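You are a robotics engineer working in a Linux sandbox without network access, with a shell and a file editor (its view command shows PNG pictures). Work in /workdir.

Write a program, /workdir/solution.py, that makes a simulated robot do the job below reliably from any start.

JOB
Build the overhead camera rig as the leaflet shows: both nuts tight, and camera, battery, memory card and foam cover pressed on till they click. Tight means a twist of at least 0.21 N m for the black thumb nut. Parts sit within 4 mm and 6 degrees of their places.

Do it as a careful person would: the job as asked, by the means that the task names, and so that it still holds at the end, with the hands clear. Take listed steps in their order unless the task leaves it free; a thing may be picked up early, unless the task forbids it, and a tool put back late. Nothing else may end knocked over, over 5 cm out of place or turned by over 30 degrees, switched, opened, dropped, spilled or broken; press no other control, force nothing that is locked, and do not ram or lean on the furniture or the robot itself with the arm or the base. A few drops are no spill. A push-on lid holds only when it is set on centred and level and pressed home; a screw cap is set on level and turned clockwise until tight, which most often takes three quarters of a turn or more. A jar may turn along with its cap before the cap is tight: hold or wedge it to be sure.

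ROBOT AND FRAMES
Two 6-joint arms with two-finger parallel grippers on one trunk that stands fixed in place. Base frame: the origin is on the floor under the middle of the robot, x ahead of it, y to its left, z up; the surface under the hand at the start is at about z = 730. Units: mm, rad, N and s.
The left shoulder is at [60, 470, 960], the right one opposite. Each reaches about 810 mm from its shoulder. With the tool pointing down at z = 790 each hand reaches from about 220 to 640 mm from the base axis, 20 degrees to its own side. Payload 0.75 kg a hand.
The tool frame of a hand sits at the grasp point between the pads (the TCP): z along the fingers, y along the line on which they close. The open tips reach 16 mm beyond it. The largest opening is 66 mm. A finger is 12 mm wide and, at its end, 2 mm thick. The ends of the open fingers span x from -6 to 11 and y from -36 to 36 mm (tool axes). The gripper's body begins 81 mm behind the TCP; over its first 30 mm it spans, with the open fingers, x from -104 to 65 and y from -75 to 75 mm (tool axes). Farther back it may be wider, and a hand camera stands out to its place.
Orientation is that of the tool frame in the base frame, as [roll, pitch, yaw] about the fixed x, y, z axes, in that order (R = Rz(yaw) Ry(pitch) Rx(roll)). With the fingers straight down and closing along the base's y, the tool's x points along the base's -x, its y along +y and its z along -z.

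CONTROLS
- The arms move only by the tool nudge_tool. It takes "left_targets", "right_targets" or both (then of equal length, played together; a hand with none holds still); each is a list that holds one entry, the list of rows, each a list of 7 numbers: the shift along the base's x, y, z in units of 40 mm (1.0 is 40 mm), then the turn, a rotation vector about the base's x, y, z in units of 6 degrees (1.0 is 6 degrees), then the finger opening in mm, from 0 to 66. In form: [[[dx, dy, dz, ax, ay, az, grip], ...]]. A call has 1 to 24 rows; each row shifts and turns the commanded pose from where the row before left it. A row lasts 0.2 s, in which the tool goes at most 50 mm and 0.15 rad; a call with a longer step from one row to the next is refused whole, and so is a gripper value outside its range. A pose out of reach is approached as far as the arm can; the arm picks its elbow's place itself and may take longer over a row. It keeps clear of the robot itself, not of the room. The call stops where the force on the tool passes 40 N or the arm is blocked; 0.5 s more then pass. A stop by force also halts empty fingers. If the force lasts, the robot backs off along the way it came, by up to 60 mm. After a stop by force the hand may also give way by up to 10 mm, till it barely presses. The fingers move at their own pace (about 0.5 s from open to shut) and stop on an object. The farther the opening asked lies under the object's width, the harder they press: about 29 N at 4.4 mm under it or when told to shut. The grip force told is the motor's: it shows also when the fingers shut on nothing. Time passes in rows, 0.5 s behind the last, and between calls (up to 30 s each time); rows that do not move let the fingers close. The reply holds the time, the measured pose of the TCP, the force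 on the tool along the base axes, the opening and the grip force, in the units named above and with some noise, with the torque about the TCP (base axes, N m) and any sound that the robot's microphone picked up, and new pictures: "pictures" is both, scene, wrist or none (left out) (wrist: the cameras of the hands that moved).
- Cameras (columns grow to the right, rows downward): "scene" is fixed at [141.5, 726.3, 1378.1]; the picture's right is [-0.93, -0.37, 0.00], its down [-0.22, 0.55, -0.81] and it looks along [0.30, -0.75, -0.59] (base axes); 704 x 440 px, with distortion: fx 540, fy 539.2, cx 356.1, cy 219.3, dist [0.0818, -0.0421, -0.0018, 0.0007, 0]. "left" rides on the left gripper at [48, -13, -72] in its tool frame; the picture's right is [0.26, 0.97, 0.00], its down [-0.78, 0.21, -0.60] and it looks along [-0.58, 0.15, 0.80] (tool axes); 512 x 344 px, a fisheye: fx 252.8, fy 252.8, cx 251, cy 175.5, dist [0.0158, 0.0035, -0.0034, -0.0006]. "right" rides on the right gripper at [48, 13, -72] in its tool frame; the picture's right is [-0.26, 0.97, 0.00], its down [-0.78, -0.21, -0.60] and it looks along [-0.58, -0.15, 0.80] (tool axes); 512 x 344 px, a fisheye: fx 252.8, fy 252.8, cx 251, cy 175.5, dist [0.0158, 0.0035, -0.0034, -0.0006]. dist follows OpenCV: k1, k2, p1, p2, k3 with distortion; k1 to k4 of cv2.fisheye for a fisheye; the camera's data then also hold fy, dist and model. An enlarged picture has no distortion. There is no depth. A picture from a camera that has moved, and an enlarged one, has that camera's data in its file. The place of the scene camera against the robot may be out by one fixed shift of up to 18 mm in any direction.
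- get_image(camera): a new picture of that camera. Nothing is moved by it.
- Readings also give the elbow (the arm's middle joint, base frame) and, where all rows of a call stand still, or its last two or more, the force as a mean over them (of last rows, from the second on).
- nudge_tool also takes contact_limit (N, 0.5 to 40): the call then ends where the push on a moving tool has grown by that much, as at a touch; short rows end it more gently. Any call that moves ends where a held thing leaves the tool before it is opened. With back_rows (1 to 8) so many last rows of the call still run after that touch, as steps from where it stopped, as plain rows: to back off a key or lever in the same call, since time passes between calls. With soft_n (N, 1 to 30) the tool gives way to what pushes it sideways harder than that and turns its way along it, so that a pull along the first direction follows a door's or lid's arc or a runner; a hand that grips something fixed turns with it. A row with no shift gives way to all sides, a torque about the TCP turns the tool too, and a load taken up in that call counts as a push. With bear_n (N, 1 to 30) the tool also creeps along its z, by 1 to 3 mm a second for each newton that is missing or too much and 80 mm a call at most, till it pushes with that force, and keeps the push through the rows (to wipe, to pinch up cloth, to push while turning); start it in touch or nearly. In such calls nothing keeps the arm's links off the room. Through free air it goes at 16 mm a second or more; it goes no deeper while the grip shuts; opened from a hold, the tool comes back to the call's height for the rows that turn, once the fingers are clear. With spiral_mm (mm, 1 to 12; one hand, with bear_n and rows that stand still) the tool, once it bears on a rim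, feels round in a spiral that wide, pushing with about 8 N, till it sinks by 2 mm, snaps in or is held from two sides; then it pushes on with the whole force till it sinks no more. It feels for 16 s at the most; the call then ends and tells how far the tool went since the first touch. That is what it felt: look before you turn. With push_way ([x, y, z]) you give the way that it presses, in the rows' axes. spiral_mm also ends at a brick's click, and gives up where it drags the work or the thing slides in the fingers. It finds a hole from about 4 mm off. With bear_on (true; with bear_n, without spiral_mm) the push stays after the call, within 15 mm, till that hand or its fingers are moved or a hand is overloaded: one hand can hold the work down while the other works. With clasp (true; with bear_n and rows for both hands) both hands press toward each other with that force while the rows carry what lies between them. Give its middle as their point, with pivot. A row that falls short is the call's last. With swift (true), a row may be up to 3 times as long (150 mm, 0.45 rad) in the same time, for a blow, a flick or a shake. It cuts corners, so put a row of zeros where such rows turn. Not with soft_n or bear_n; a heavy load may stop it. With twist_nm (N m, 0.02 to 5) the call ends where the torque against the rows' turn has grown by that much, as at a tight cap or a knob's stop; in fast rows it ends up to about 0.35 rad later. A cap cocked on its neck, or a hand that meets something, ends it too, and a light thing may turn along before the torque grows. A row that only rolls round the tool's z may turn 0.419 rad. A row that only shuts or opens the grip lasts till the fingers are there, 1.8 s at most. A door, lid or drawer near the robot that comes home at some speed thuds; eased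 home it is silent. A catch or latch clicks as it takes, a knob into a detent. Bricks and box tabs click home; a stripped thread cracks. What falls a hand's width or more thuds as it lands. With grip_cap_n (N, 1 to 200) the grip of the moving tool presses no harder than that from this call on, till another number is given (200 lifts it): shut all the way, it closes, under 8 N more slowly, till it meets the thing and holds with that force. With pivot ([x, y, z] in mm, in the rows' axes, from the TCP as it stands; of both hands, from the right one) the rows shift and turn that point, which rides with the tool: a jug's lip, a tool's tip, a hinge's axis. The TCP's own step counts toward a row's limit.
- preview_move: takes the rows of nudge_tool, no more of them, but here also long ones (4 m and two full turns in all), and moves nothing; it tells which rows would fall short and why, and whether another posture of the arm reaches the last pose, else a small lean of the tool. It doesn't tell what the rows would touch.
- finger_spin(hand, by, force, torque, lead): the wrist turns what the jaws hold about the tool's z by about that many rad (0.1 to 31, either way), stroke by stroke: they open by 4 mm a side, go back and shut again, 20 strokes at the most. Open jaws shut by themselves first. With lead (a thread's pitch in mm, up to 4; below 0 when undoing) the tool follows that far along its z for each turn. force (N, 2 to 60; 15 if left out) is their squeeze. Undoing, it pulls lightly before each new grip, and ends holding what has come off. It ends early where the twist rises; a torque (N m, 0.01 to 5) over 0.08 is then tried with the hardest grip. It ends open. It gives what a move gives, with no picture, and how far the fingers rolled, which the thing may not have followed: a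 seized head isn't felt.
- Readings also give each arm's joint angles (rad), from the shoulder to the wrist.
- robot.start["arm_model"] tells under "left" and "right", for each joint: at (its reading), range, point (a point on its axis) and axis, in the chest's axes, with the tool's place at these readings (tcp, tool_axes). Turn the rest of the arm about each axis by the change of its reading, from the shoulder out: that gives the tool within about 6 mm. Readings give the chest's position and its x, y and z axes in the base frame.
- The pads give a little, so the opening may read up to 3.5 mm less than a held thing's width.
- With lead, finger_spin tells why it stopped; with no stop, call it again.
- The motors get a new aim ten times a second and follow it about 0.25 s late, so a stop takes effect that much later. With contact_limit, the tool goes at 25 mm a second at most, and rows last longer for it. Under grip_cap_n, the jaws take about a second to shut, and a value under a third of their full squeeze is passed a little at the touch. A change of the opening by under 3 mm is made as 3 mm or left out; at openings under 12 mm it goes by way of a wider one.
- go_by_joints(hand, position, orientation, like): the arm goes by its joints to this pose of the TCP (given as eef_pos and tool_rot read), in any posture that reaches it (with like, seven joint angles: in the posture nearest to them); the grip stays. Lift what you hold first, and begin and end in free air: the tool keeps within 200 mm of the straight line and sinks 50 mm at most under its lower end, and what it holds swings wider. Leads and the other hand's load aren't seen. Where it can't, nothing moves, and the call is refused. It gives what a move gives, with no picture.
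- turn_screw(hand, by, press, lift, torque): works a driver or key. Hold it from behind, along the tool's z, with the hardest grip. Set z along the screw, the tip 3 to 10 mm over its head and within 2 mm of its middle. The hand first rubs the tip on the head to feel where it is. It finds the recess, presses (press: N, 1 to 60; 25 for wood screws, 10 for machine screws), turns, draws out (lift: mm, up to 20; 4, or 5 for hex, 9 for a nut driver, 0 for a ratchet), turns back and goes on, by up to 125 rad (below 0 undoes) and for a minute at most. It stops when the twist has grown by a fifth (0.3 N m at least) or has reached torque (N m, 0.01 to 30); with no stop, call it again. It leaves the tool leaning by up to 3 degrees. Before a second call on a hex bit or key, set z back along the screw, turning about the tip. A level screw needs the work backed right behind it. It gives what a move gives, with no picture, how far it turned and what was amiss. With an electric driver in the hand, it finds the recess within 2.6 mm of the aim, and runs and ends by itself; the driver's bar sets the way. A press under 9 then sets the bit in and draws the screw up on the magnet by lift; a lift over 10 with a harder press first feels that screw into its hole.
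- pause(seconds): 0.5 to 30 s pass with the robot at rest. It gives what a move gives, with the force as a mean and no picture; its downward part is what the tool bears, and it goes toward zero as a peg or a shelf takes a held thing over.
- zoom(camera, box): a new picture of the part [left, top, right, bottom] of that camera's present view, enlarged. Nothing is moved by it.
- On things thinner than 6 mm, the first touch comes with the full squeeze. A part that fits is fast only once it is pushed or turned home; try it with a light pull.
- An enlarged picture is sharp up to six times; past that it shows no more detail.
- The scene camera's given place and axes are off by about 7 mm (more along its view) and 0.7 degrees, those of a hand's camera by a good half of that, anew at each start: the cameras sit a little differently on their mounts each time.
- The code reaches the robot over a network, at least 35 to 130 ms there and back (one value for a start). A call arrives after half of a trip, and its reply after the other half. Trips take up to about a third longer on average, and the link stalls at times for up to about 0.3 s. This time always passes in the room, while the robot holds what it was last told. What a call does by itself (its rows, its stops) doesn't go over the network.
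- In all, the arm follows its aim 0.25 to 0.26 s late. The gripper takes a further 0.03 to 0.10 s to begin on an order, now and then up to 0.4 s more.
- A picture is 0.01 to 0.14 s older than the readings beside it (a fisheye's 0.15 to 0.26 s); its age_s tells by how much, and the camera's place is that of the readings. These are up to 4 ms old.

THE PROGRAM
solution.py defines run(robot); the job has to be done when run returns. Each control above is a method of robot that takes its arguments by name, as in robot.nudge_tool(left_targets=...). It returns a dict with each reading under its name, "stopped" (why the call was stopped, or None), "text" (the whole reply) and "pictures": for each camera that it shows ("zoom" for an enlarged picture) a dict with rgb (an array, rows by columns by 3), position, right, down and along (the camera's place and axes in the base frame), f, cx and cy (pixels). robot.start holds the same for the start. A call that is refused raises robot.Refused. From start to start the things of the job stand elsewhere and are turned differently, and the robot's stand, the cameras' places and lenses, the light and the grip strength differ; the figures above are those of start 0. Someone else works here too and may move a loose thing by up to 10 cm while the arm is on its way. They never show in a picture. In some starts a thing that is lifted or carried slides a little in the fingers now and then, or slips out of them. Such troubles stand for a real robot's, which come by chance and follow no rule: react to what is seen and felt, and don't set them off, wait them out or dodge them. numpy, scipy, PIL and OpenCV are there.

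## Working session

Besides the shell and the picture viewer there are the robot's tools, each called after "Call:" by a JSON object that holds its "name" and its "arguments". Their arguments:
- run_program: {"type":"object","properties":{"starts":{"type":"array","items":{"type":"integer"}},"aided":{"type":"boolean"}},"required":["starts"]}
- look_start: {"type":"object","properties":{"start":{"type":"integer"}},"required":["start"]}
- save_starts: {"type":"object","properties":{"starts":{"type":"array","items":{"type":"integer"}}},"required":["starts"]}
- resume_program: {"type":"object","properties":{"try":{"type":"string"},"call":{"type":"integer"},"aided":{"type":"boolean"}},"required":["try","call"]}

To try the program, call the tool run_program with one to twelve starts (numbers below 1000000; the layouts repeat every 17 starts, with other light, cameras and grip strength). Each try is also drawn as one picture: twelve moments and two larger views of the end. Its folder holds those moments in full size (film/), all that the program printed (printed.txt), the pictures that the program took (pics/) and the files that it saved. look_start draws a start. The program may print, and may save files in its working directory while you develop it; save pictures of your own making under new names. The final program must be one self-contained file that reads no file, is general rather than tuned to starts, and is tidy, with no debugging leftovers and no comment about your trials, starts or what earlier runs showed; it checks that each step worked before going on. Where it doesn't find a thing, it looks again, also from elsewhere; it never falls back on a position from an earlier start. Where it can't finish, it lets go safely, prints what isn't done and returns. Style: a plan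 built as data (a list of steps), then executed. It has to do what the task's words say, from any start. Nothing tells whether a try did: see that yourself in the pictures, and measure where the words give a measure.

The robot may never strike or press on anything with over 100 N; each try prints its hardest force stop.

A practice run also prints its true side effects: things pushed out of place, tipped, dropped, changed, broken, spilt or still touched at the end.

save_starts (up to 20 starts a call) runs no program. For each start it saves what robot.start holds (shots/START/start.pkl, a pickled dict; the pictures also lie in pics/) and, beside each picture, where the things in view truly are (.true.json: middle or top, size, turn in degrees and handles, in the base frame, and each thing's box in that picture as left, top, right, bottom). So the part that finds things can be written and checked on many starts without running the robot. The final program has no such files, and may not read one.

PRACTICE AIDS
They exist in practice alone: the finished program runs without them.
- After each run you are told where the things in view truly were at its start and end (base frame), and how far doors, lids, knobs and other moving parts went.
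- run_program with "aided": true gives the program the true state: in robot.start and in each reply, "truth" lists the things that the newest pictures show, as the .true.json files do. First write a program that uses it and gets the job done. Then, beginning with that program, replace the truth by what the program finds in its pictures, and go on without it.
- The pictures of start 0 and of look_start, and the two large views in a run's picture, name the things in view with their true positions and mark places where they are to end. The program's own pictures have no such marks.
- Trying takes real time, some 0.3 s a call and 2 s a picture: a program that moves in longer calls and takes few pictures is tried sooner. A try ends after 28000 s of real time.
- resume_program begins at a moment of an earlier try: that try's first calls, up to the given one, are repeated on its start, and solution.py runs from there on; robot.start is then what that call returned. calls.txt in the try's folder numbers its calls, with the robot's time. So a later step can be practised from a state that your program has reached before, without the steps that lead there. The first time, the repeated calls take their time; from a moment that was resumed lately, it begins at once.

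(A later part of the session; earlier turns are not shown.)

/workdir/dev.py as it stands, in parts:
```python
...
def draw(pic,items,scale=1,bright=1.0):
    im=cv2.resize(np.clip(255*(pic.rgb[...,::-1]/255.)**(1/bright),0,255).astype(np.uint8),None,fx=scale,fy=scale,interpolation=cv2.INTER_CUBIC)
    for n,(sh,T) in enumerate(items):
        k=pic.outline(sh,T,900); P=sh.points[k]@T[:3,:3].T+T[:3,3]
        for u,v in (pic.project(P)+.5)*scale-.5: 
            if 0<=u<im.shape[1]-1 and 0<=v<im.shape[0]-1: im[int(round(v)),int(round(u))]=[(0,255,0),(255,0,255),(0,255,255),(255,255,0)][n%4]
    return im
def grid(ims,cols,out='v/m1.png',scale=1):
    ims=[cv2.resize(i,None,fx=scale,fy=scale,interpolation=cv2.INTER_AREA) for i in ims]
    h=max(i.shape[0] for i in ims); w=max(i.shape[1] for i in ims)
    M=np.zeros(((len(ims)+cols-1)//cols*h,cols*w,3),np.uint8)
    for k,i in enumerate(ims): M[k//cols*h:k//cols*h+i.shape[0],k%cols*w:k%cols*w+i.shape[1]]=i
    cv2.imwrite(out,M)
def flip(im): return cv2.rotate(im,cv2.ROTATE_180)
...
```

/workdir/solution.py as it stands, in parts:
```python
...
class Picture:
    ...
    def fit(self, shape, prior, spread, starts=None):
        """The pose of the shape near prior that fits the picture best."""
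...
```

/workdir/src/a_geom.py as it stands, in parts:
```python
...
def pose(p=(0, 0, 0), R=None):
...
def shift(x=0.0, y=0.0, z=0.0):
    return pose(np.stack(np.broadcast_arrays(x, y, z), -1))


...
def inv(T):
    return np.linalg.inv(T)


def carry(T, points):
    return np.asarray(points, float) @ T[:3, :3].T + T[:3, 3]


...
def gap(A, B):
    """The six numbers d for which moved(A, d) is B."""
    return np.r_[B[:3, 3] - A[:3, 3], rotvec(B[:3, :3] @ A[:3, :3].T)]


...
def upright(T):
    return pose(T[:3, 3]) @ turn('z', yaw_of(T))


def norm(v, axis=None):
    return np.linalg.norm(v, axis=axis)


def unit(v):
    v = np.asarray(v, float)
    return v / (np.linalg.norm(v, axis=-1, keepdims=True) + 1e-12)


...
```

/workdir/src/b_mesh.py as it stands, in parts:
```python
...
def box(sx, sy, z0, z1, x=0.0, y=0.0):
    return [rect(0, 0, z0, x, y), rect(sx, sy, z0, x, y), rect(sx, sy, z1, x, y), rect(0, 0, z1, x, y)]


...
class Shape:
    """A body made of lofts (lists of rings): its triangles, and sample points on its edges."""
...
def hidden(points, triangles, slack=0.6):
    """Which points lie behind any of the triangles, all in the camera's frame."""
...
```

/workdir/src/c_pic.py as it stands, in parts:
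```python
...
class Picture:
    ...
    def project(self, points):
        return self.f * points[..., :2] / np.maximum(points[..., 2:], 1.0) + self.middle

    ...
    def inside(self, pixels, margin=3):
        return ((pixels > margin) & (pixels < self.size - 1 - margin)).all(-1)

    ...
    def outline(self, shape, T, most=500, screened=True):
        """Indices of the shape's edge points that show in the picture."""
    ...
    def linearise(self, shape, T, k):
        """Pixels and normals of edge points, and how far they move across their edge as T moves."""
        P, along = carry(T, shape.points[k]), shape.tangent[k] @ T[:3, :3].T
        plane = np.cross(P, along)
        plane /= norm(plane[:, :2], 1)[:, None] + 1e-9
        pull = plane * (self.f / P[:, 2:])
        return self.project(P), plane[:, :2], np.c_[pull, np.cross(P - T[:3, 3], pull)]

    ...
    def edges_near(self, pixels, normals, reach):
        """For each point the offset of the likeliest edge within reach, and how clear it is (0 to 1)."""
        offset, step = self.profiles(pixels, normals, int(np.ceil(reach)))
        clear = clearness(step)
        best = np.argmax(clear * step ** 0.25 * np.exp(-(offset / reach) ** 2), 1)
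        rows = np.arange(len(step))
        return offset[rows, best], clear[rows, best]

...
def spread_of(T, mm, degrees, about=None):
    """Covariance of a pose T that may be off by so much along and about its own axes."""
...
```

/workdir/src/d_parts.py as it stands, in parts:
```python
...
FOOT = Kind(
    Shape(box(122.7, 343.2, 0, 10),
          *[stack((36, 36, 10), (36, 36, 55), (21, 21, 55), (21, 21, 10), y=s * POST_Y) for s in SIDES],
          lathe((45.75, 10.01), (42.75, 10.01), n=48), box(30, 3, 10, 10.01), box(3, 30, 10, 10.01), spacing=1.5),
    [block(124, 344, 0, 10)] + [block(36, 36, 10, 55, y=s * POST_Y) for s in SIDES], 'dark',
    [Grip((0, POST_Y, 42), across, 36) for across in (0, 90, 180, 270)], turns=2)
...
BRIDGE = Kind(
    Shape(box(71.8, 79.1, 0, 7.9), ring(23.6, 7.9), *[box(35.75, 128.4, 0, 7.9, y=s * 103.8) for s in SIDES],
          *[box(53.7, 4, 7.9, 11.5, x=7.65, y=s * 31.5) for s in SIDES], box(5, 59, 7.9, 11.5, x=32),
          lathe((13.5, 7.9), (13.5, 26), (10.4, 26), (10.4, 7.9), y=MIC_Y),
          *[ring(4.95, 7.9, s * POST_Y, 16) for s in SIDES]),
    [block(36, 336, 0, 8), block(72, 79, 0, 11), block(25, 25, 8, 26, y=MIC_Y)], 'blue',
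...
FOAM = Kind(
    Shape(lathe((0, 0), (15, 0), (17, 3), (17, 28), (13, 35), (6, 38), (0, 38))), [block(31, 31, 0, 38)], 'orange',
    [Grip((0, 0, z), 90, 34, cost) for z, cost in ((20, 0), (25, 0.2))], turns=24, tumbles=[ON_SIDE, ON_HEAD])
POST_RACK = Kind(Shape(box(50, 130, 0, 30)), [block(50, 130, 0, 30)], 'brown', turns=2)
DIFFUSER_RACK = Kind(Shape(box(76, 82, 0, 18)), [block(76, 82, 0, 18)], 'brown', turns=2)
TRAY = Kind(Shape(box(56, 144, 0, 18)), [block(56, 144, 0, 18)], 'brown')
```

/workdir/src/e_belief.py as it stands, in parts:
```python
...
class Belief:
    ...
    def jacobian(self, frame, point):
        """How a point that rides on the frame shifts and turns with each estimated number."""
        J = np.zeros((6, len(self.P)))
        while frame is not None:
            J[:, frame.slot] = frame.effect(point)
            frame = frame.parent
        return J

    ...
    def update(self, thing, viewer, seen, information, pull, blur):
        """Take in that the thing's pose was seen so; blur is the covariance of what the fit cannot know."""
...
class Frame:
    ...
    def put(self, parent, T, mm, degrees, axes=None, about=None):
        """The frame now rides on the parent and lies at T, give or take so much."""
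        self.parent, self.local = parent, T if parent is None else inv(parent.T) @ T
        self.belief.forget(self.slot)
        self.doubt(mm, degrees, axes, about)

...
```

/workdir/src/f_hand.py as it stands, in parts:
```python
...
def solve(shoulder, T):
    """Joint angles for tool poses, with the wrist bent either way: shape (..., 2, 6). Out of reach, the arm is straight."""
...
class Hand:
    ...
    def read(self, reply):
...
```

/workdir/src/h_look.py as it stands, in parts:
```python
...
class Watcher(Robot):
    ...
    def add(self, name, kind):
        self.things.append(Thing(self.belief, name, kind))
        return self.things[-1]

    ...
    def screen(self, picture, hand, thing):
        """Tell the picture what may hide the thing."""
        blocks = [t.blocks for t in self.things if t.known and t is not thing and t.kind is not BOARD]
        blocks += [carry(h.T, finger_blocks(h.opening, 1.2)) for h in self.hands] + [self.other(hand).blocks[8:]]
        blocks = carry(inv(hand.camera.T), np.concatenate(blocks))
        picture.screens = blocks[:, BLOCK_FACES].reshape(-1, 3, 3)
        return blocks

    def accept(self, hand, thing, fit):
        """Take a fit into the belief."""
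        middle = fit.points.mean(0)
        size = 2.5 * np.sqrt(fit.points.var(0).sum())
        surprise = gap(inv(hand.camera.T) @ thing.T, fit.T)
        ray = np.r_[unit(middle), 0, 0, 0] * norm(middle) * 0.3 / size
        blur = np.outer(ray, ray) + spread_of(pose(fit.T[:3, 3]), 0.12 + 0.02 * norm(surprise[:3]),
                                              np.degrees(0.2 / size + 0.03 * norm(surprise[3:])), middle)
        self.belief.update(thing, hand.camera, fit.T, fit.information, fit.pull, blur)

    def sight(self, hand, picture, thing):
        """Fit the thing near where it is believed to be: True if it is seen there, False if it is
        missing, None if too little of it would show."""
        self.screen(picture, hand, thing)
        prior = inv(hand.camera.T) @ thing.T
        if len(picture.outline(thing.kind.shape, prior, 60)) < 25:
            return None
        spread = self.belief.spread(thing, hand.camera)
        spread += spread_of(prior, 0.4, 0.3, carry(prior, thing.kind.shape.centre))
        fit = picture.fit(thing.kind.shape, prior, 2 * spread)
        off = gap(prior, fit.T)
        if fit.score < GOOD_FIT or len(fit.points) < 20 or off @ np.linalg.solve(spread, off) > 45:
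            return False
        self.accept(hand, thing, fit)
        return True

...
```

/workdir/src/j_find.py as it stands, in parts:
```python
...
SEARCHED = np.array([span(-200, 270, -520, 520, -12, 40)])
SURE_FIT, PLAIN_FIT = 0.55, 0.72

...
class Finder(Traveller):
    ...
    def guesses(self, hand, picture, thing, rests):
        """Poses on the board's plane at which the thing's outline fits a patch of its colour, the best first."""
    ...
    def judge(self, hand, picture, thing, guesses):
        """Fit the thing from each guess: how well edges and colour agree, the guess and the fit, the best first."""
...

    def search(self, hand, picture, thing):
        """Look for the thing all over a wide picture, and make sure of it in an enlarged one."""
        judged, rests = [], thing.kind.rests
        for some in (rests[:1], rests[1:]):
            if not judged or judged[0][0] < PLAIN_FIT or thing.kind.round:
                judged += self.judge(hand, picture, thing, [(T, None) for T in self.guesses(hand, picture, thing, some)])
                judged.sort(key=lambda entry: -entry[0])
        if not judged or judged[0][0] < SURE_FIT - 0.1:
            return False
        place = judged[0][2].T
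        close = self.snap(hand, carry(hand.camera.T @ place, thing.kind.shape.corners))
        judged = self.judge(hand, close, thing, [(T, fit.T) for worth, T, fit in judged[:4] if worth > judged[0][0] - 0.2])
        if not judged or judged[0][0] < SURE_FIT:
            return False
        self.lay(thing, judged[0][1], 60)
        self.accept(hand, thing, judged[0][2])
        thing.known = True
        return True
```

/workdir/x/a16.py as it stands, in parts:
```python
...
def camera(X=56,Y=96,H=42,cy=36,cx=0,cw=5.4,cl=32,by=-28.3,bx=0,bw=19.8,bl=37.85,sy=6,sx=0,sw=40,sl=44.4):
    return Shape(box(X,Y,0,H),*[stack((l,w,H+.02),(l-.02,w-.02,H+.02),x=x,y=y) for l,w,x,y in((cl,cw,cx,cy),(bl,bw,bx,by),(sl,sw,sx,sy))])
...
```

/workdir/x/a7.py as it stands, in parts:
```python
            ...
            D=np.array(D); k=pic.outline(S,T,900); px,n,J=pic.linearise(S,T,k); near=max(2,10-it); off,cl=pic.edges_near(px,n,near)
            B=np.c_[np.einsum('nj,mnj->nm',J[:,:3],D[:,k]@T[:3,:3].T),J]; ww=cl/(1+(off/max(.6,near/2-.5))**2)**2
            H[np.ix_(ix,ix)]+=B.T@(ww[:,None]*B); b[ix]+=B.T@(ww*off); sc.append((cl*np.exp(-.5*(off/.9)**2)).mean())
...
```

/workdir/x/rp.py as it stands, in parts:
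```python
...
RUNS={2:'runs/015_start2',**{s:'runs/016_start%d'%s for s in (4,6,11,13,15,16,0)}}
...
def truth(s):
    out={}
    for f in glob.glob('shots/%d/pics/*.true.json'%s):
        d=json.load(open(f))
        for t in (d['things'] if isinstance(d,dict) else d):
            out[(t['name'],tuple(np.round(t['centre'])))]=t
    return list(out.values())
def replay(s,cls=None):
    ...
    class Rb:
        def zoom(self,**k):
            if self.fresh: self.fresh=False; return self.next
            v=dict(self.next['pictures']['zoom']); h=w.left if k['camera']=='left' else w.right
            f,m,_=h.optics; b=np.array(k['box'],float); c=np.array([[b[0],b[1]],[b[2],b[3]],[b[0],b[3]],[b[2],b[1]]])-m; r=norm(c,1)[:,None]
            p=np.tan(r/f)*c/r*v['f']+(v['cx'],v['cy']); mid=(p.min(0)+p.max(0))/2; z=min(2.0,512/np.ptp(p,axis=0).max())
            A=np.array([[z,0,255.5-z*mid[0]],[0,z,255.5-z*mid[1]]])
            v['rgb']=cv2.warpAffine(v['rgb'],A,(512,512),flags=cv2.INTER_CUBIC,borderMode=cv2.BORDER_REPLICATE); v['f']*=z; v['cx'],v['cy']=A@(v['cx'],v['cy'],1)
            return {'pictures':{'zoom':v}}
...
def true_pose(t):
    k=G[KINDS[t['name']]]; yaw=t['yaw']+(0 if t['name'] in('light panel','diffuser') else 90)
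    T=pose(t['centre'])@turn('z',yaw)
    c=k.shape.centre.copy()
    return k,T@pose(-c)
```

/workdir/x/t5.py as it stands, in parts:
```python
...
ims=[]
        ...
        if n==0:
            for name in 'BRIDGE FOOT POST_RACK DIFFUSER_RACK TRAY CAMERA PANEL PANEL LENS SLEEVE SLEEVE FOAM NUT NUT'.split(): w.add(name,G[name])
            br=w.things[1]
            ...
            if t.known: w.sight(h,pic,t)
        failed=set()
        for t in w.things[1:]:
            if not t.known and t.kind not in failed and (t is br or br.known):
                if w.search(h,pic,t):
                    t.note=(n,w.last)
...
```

```bash
cd /workdir && ./py - <<'E'
s=open('src/j_find.py').read()
s=s.replace('''    def search(self, hand, picture, thing):
        """Look for the thing all over a wide picture, and make sure of it in an enlarged one."""
        judged, rests = [], thing.kind.rests
        for some in (rests[:1], rests[1:]):
            if not judged or judged[0][0] < PLAIN_FIT or thing.kind.round:
                judged += self.judge(hand, picture, thing, [(T, None) for T in self.guesses(hand, picture, thing, some)])
                judged.sort(key=lambda entry: -entry[0])
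''','''    def search(self, hand, picture, thing, tumbled):
        """Look for the thing all over a wide picture, and make sure of it in an enlarged one."""
        rests = thing.kind.rests if tumbled else thing.kind.rests[:1]
        judged = self.judge(hand, picture, thing, [(T, None) for T in self.guesses(hand, picture, thing, rests)])
''').replace("SURE_FIT, PLAIN_FIT = 0.55, 0.72","SURE_FIT = 0.55")
open('src/j_find.py','w').write(s)
s=open('x/rp.py').read()
s=s.replace("z=min(2.0,512/np.ptp(p,axis=0).max())","z=1.0")
open('x/rp.py','w').write(s)
s=open('x/t5.py').read()
s=s.replace("w.search(h,pic,t)","w.search(h,pic,t,t.kind is FOAM)").replace(" POST_RACK DIFFUSER_RACK TRAY","")
s=s.replace("        failed=set()","        failed=set()\n        if n in SHOW: ims.append(flip(draw(pic,[(t.kind.shape,inv(h.camera.T)@t.T) for t in w.things if t.known])))")
s=s.replace("ims=[]","ims=[]; SHOW=(1,4,7,10)")
s+="    print('    left',(w.left.errors[:6]*1e3).round(),w.left.errors[12:],'right',(w.right.errors[:6]*1e3).round(),w.right.errors[12:])\ngrid(ims[:8],4,scale=.8)\n"
open('x/t5.py','w').write(s)
E
./py -m cProfile -s cumtime x/t5.py 2 11 2>&1 | cut -c1-200 | head -64
```

```text
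2 board True
start 2 7.9 s
    BRIDGE (0, [0.71, 0.6]) err [ 1.7 13.9  0. ] 1.2 lean 0.0
    FOOT (0, [0.63, 0.62]) err [ 1.4 16.7  1.9] 1.5 lean 0.5
    CAMERA (0, [0.83]) err [10.3 15.1 -0.3] 1.9 lean 0.1
    PANEL (1, [0.56, 0.56]) err [ 0.8 19.7  0.2] 1.7 lean 0.1
    PANEL (1, [0.55]) err [-3.  18.   0.3] 1.1 lean 0.0
    LENS (2, [0.72, 0.7, 0.69]) err [16.1 18.7  0.2] 1.8 lean 0.1
    SLEEVE (0, [0.73, 0.67, 0.64]) err [-4.7 12.1  0.2] 1.7 lean 0.0
    SLEEVE (0, [0.68, 0.65, 0.63]) err [ 0.4 12.3  0. ] 1.9 lean 0.0
    FOAM (2, [0.67, 0.65, 0.62]) [  68.  -325.1    2. ] 9.0 0.1
    NUT (0, [0.81, 0.8]) err [ 7.9 13.6 -0.2] 0.7 lean 0.1
    NUT (0, [0.8]) err [ 6.8 12.5  0.5] -0.2 lean 0.1
    bridge on board [-97.6   0.2  14.5]
    left [ -9. -37.  40.  71. -31.  26.] [-1.78 -0.1  -1.77] right [ 32.   3. -14. -43. -25.   3.] [-1.41  6.41 -1.04]
11 board True
start 11 7.5 s
    BRIDGE (0, [0.68, 0.67, 0.54]) err [4.6 0.  0.5] 0.5 lean 0.1
    FOOT (0, [0.77, 0.77]) err [5.4 1.7 1.4] 0.5 lean 0.2
    CAMERA (0, [0.78, 0.68, 0.57]) err [ 7.  -1.  -0.7] 0.5 lean 10.5
    PANEL (1, [0.68]) err [ 6.1 11.2  0.3] 0.7 lean 0.1
    PANEL (3, [0.61]) err [3.9 3.3 1.1] -0.2 lean 13.1
    LENS (2, [0.71, 0.69, 0.68]) err [ 6.6 -0.4  0.8] 1.1 lean 0.3
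    SLEEVE (0, [0.81, 0.78, 0.78]) err [ 4.4  0.6 -0. ] 1.2 lean 0.1
    SLEEVE (0, [0.77, 0.77]) err [ 3.5  1.  -0.1] 0.1 lean 0.1
    FOAM (1, [0.71, 0.67, 0.63]) [-126.4 -357.8   17.5] -3.2 90.0
    NUT (0, [0.84, 0.79]) err [ 5.9 -0.3 -0.7] 4.9 lean 0.1
    NUT (0, [0.79]) err [ 5.7 -0.2  0.4] -4.4 lean 0.0
    bridge on board [-97.9   1.2  14.8]
    left [ 15.   4. -17.  -7.  36.  13.] [ 2.28 -1.99 -2.  ] right [ 10.   2. -12. -26. -29.   8.] [-4.34 -0.92 -1.05]
         9672249 function calls (9657130 primitive calls) in 15.993 seconds

   Ordered by: cumulative time

   ncalls  tottime  percall  cumtime  percall filename:lineno(function)
    424/1    0.004    0.000   15.995   15.995 {built-in method builtins.exec}
        1    0.005    0.005   15.995   15.995 t5.py:1(<module>)
       33    0.002    0.000   11.415    0.346 j_find.py:90(search)
       33    0.033    0.001    6.517    0.197 j_find.py:45(guesses)
      427    1.016    0.002    5.546    0.013 c_pic.py:154(settle)
     2925    1.518    0.001    5.196    0.002 c_pic.py:130(slide)
       55    0.001    0.000    4.620    0.084 t5.py:4(judge)
       55    0.053    0.001    4.618    0.084 j_find.py:74(judge)
     4302    0.247    0.000    4.081    0.001 c_pic.py:70(outline)
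      253    0.004    0.000    3.363    0.013 h_look.py:45(sight)
   103734    3.053    0.000    3.053    0.000 {method 'reduce' of 'numpy.ufunc' objects}
      182    0.005    0.000    2.767    0.015 c_pic.py:192(fit)
     8572    0.554    0.000    2.193    0.000 b_mesh.py:64(hidden)
     2562    0.636    0.000    1.672    0.001 c_pic.py:93(profiles)
       88    0.027    0.000    1.617    0.018 j_find.py:37(patches)
    40457    0.486    0.000    1.601    0.000 numeric.py:1556(cross)
     2135    0.079    0.000    1.527    0.001 c_pic.py:107(edges_near)
       88    0.528    0.006    1.458    0.017 c_pic.py:52(tint)
    17835    0.010    0.000    1.191    0.000 {method 'min' of 'numpy.ndarray' objects}
    17835    0.006    0.000    1.181    0.000 _methods.py:45(_amin)
       63    0.003    0.000    1.077    0.017 __init__.py:1(<module>)
   125539    0.264    0.000    0.963    0.000 numeric.py:1482(moveaxis)
     5669    0.154    0.000    0.832    0.000 c_pic.py:85(linearise)
    11788    0.009    0.000    0.782    0.000 {method 'mean' of 'numpy.ndarray' objects}
    11788    0.070    0.000    0.774    0.000 _methods.py:117(_mean)
   253194    0.379    0.000    0.593    0.000 numeric.py:1420(normalize_axis_tuple)
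     8715    0.068    0.000    0.576    0.000 j_find.py:50(under)
    25528    0.143    0.000    0.569    0.000 _linalg.py:2623(norm)
        1    0.000    0.000    0.532    0.532 <string>:1(<module>)
```

View /workdir/v/m1.png

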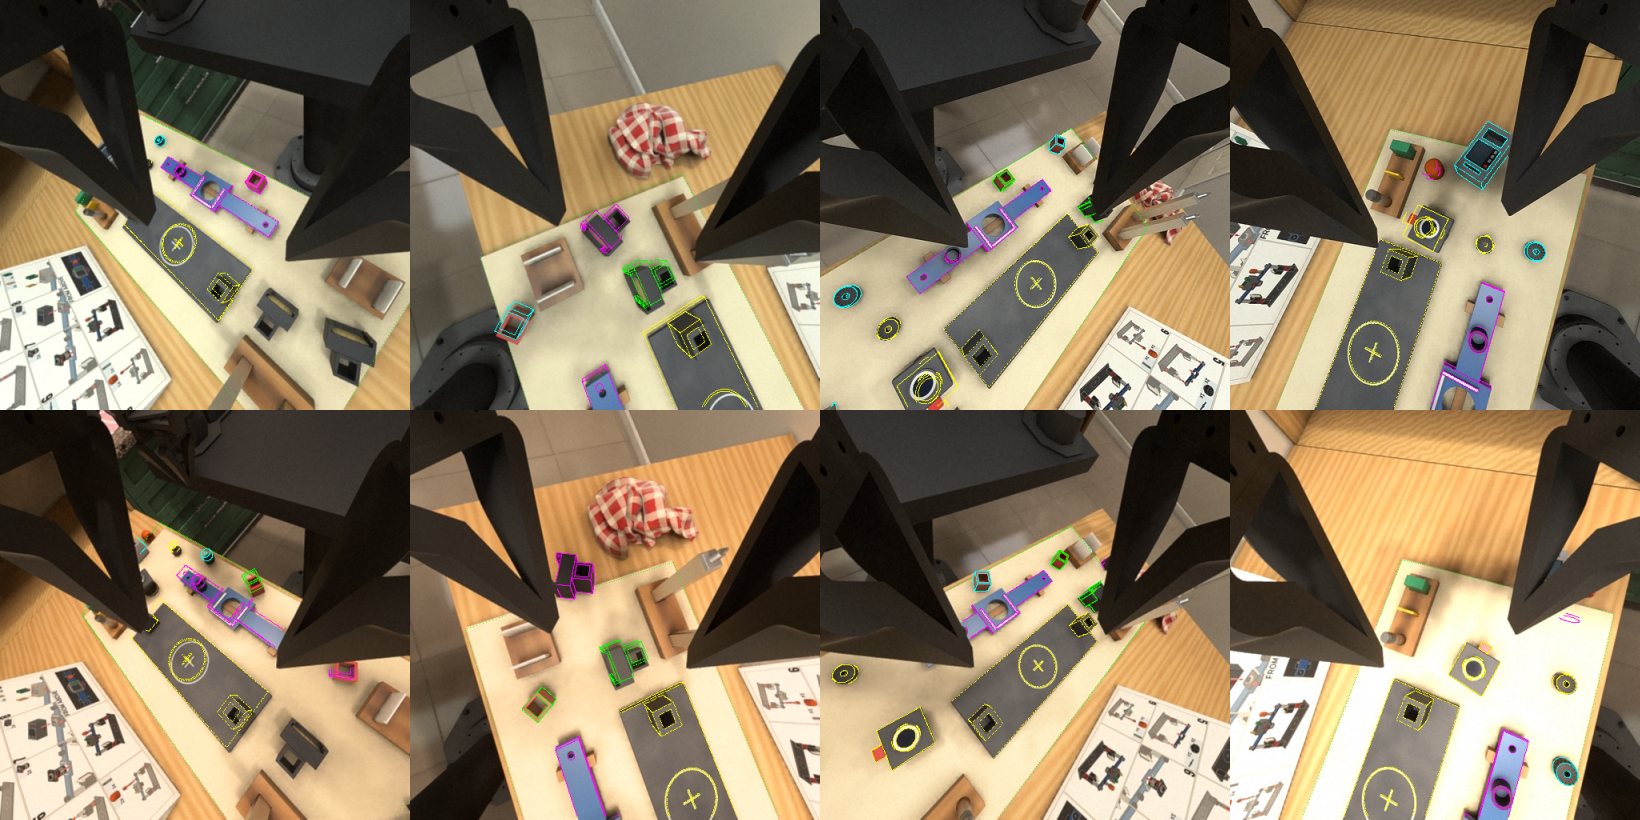

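```bash
cd /workdir && ./py - <<'E'
s=open('src/h_look.py').read()
old=s[s.index("    def accept("):s.index("    def sight(")]
new='''    def accept(self, hand, thing, fit):
        """Take a fit into the belief, the less sharply the farther the belief may still have to move."""
        middle = fit.points.mean(0)
        size = 2.5 * np.sqrt(fit.points.var(0).sum())
        surprise = gap(inv(hand.camera.T) @ thing.T, fit.T)
        J = self.belief.jacobian(hand.camera, thing.centre) if isinstance(thing, Thing) else np.zeros((6, len(self.belief.P)))
        mm, rad = np.sqrt(np.diag(J @ self.belief.P @ J.T).reshape(2, 3).sum(1))
        ray = np.r_[unit(middle), 0, 0, 0] * norm(middle) * 0.3 / size
        blur = np.outer(ray, ray) + spread_of(pose(fit.T[:3, 3]), 0.12 + 0.02 * norm(surprise[:3]) + 1.5 * mm * rad,
                                              np.degrees(0.2 / size + 0.03 * norm(surprise[3:]) + 1.5 * rad ** 2), middle)
        self.belief.update(thing, hand.camera, fit.T, fit.information, fit.pull, blur)

'''
s=s.replace(old,new)
open('src/h_look.py','w').write(s)
E
cat > x/t6.py <<'E'
exec(open('x/rp.py').read())
# board and rack dimensions from truth-calibrated wide views
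IT={'board':[],'prack':[],'drack':[],'tray':[]}; REL={k:[] for k in IT}
for s in RUNS:
    for n,(w,h,pic) in enumerate(replay(s)):
        if n==0:
            for t in truth(s):
                k,T=true_pose(t); th=w.add(t['name'],k); th.put(None,T,0.5,0.4); th.known=True
            br=[t for t in w.things if t.kind is BRIDGE][0]; ft=[t for t in w.things if t.kind is FOOT][0]
        r=[w.sight(h,pic,t) for t in (br,ft)]
        if n%6<2 or True not in r: continue
        B=upright(br.T)@shift(95,0,-14); V=inv(h.camera.T)
        w.screen(pic,h,None)
        for key,T in (('board',B),('prack',B@shift(125,290)),('drack',B@shift(-100,326)),('tray',B@shift(125,-290))):
            c=pic.project((V@T)[:3,3])
            if pic.inside(c,40) and (key=='board' or not hidden((V@T@shift(z=70))[None,:3,3],pic.screens[-12*23:]).any()): IT[key].append([pic,V@T]); REL[key].append(V@B)
def fitbox(key,P,ims):
    items=IT[key]; A=[];b=[]
    P=dict(P)
    for near in (9,6,4,3,2,2):
        mk=lambda x0,x1,y0,y1,z1: Shape(box(x1-x0,y1-y0,-12 if key=='board' else 0,z1,(x0+x1)/2,(y0+y1)/2),spacing=4 if key=='board' else 1)
        S=mk(**P); D=[]
        for k in P:
            Q=dict(P); Q[k]+=1e-4; D.append((mk(**Q).points-S.points)/1e-4)
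        D=np.array(D); H=np.eye(5); g=np.zeros(5)
        for (pic,_),T in zip(items,REL[key]):
            k=pic.outline(S,T,400)
            if len(k)<20: continue
            px,n,J=pic.linearise(S,T,k); off,cl=pic.edges_near(px,n,near); A=np.einsum('nj,mnj->nm',J[:,:3],D[:,k]@T[:3,:3].T)
            wt=cl/(1+(off/max(.8,near-2))**2)**2; H+=A.T@(wt[:,None]*A); g+=A.T@(wt*off)
        for k,d in zip(P,np.linalg.solve(H,g)): P[k]+=1.3*d
    print(key,len(items),{k:round(float(v),1) for k,v in P.items()})
    for (pic,_),T in list(zip(items,REL[key]))[:len(items):len(items)//3][:3]:
        im=draw(pic,[(S,T)],scale=1 if key=='board' else 3); c=pic.project(carry(T,S.centre))*3
        ims.append(flip(cv2.resize(im,(380,380),interpolation=cv2.INTER_AREA) if key=='board' else cv2.getRectSubPix(im,(380,380),tuple(map(float,c)))))
ims=[]
fitbox('board',dict(x0=-192.5,x1=192.5,y0=-390,y1=390,z1=0),ims)
fitbox('prack',dict(x0=100,x1=150,y0=225,y1=355,z1=30),ims)
fitbox('drack',dict(x0=-138,x1=-62,y0=285,y1=367,z1=18),ims)
fitbox('tray',dict(x0=97,x1=153,y0=-362,y1=-218,z1=18),ims)
grid(ims,4)
E
./py x/t6.py
```

```text
board 36 {'x0': -189.6, 'x1': 189.7, 'y0': -389.4, 'y1': 389.9, 'z1': -0.8}
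prack 38 {'x0': 95.3, 'x1': 155.1, 'y0': 224.1, 'y1': 356.3, 'z1': 27.5}
drack 29 {'x0': -133.0, 'x1': -66.6, 'y0': 283.1, 'y1': 367.4, 'z1': 24.0}
tray 35 {'x0': 97.2, 'x1': 153.3, 'y0': -362.0, 'y1': -217.8, 'z1': 17.2}
```

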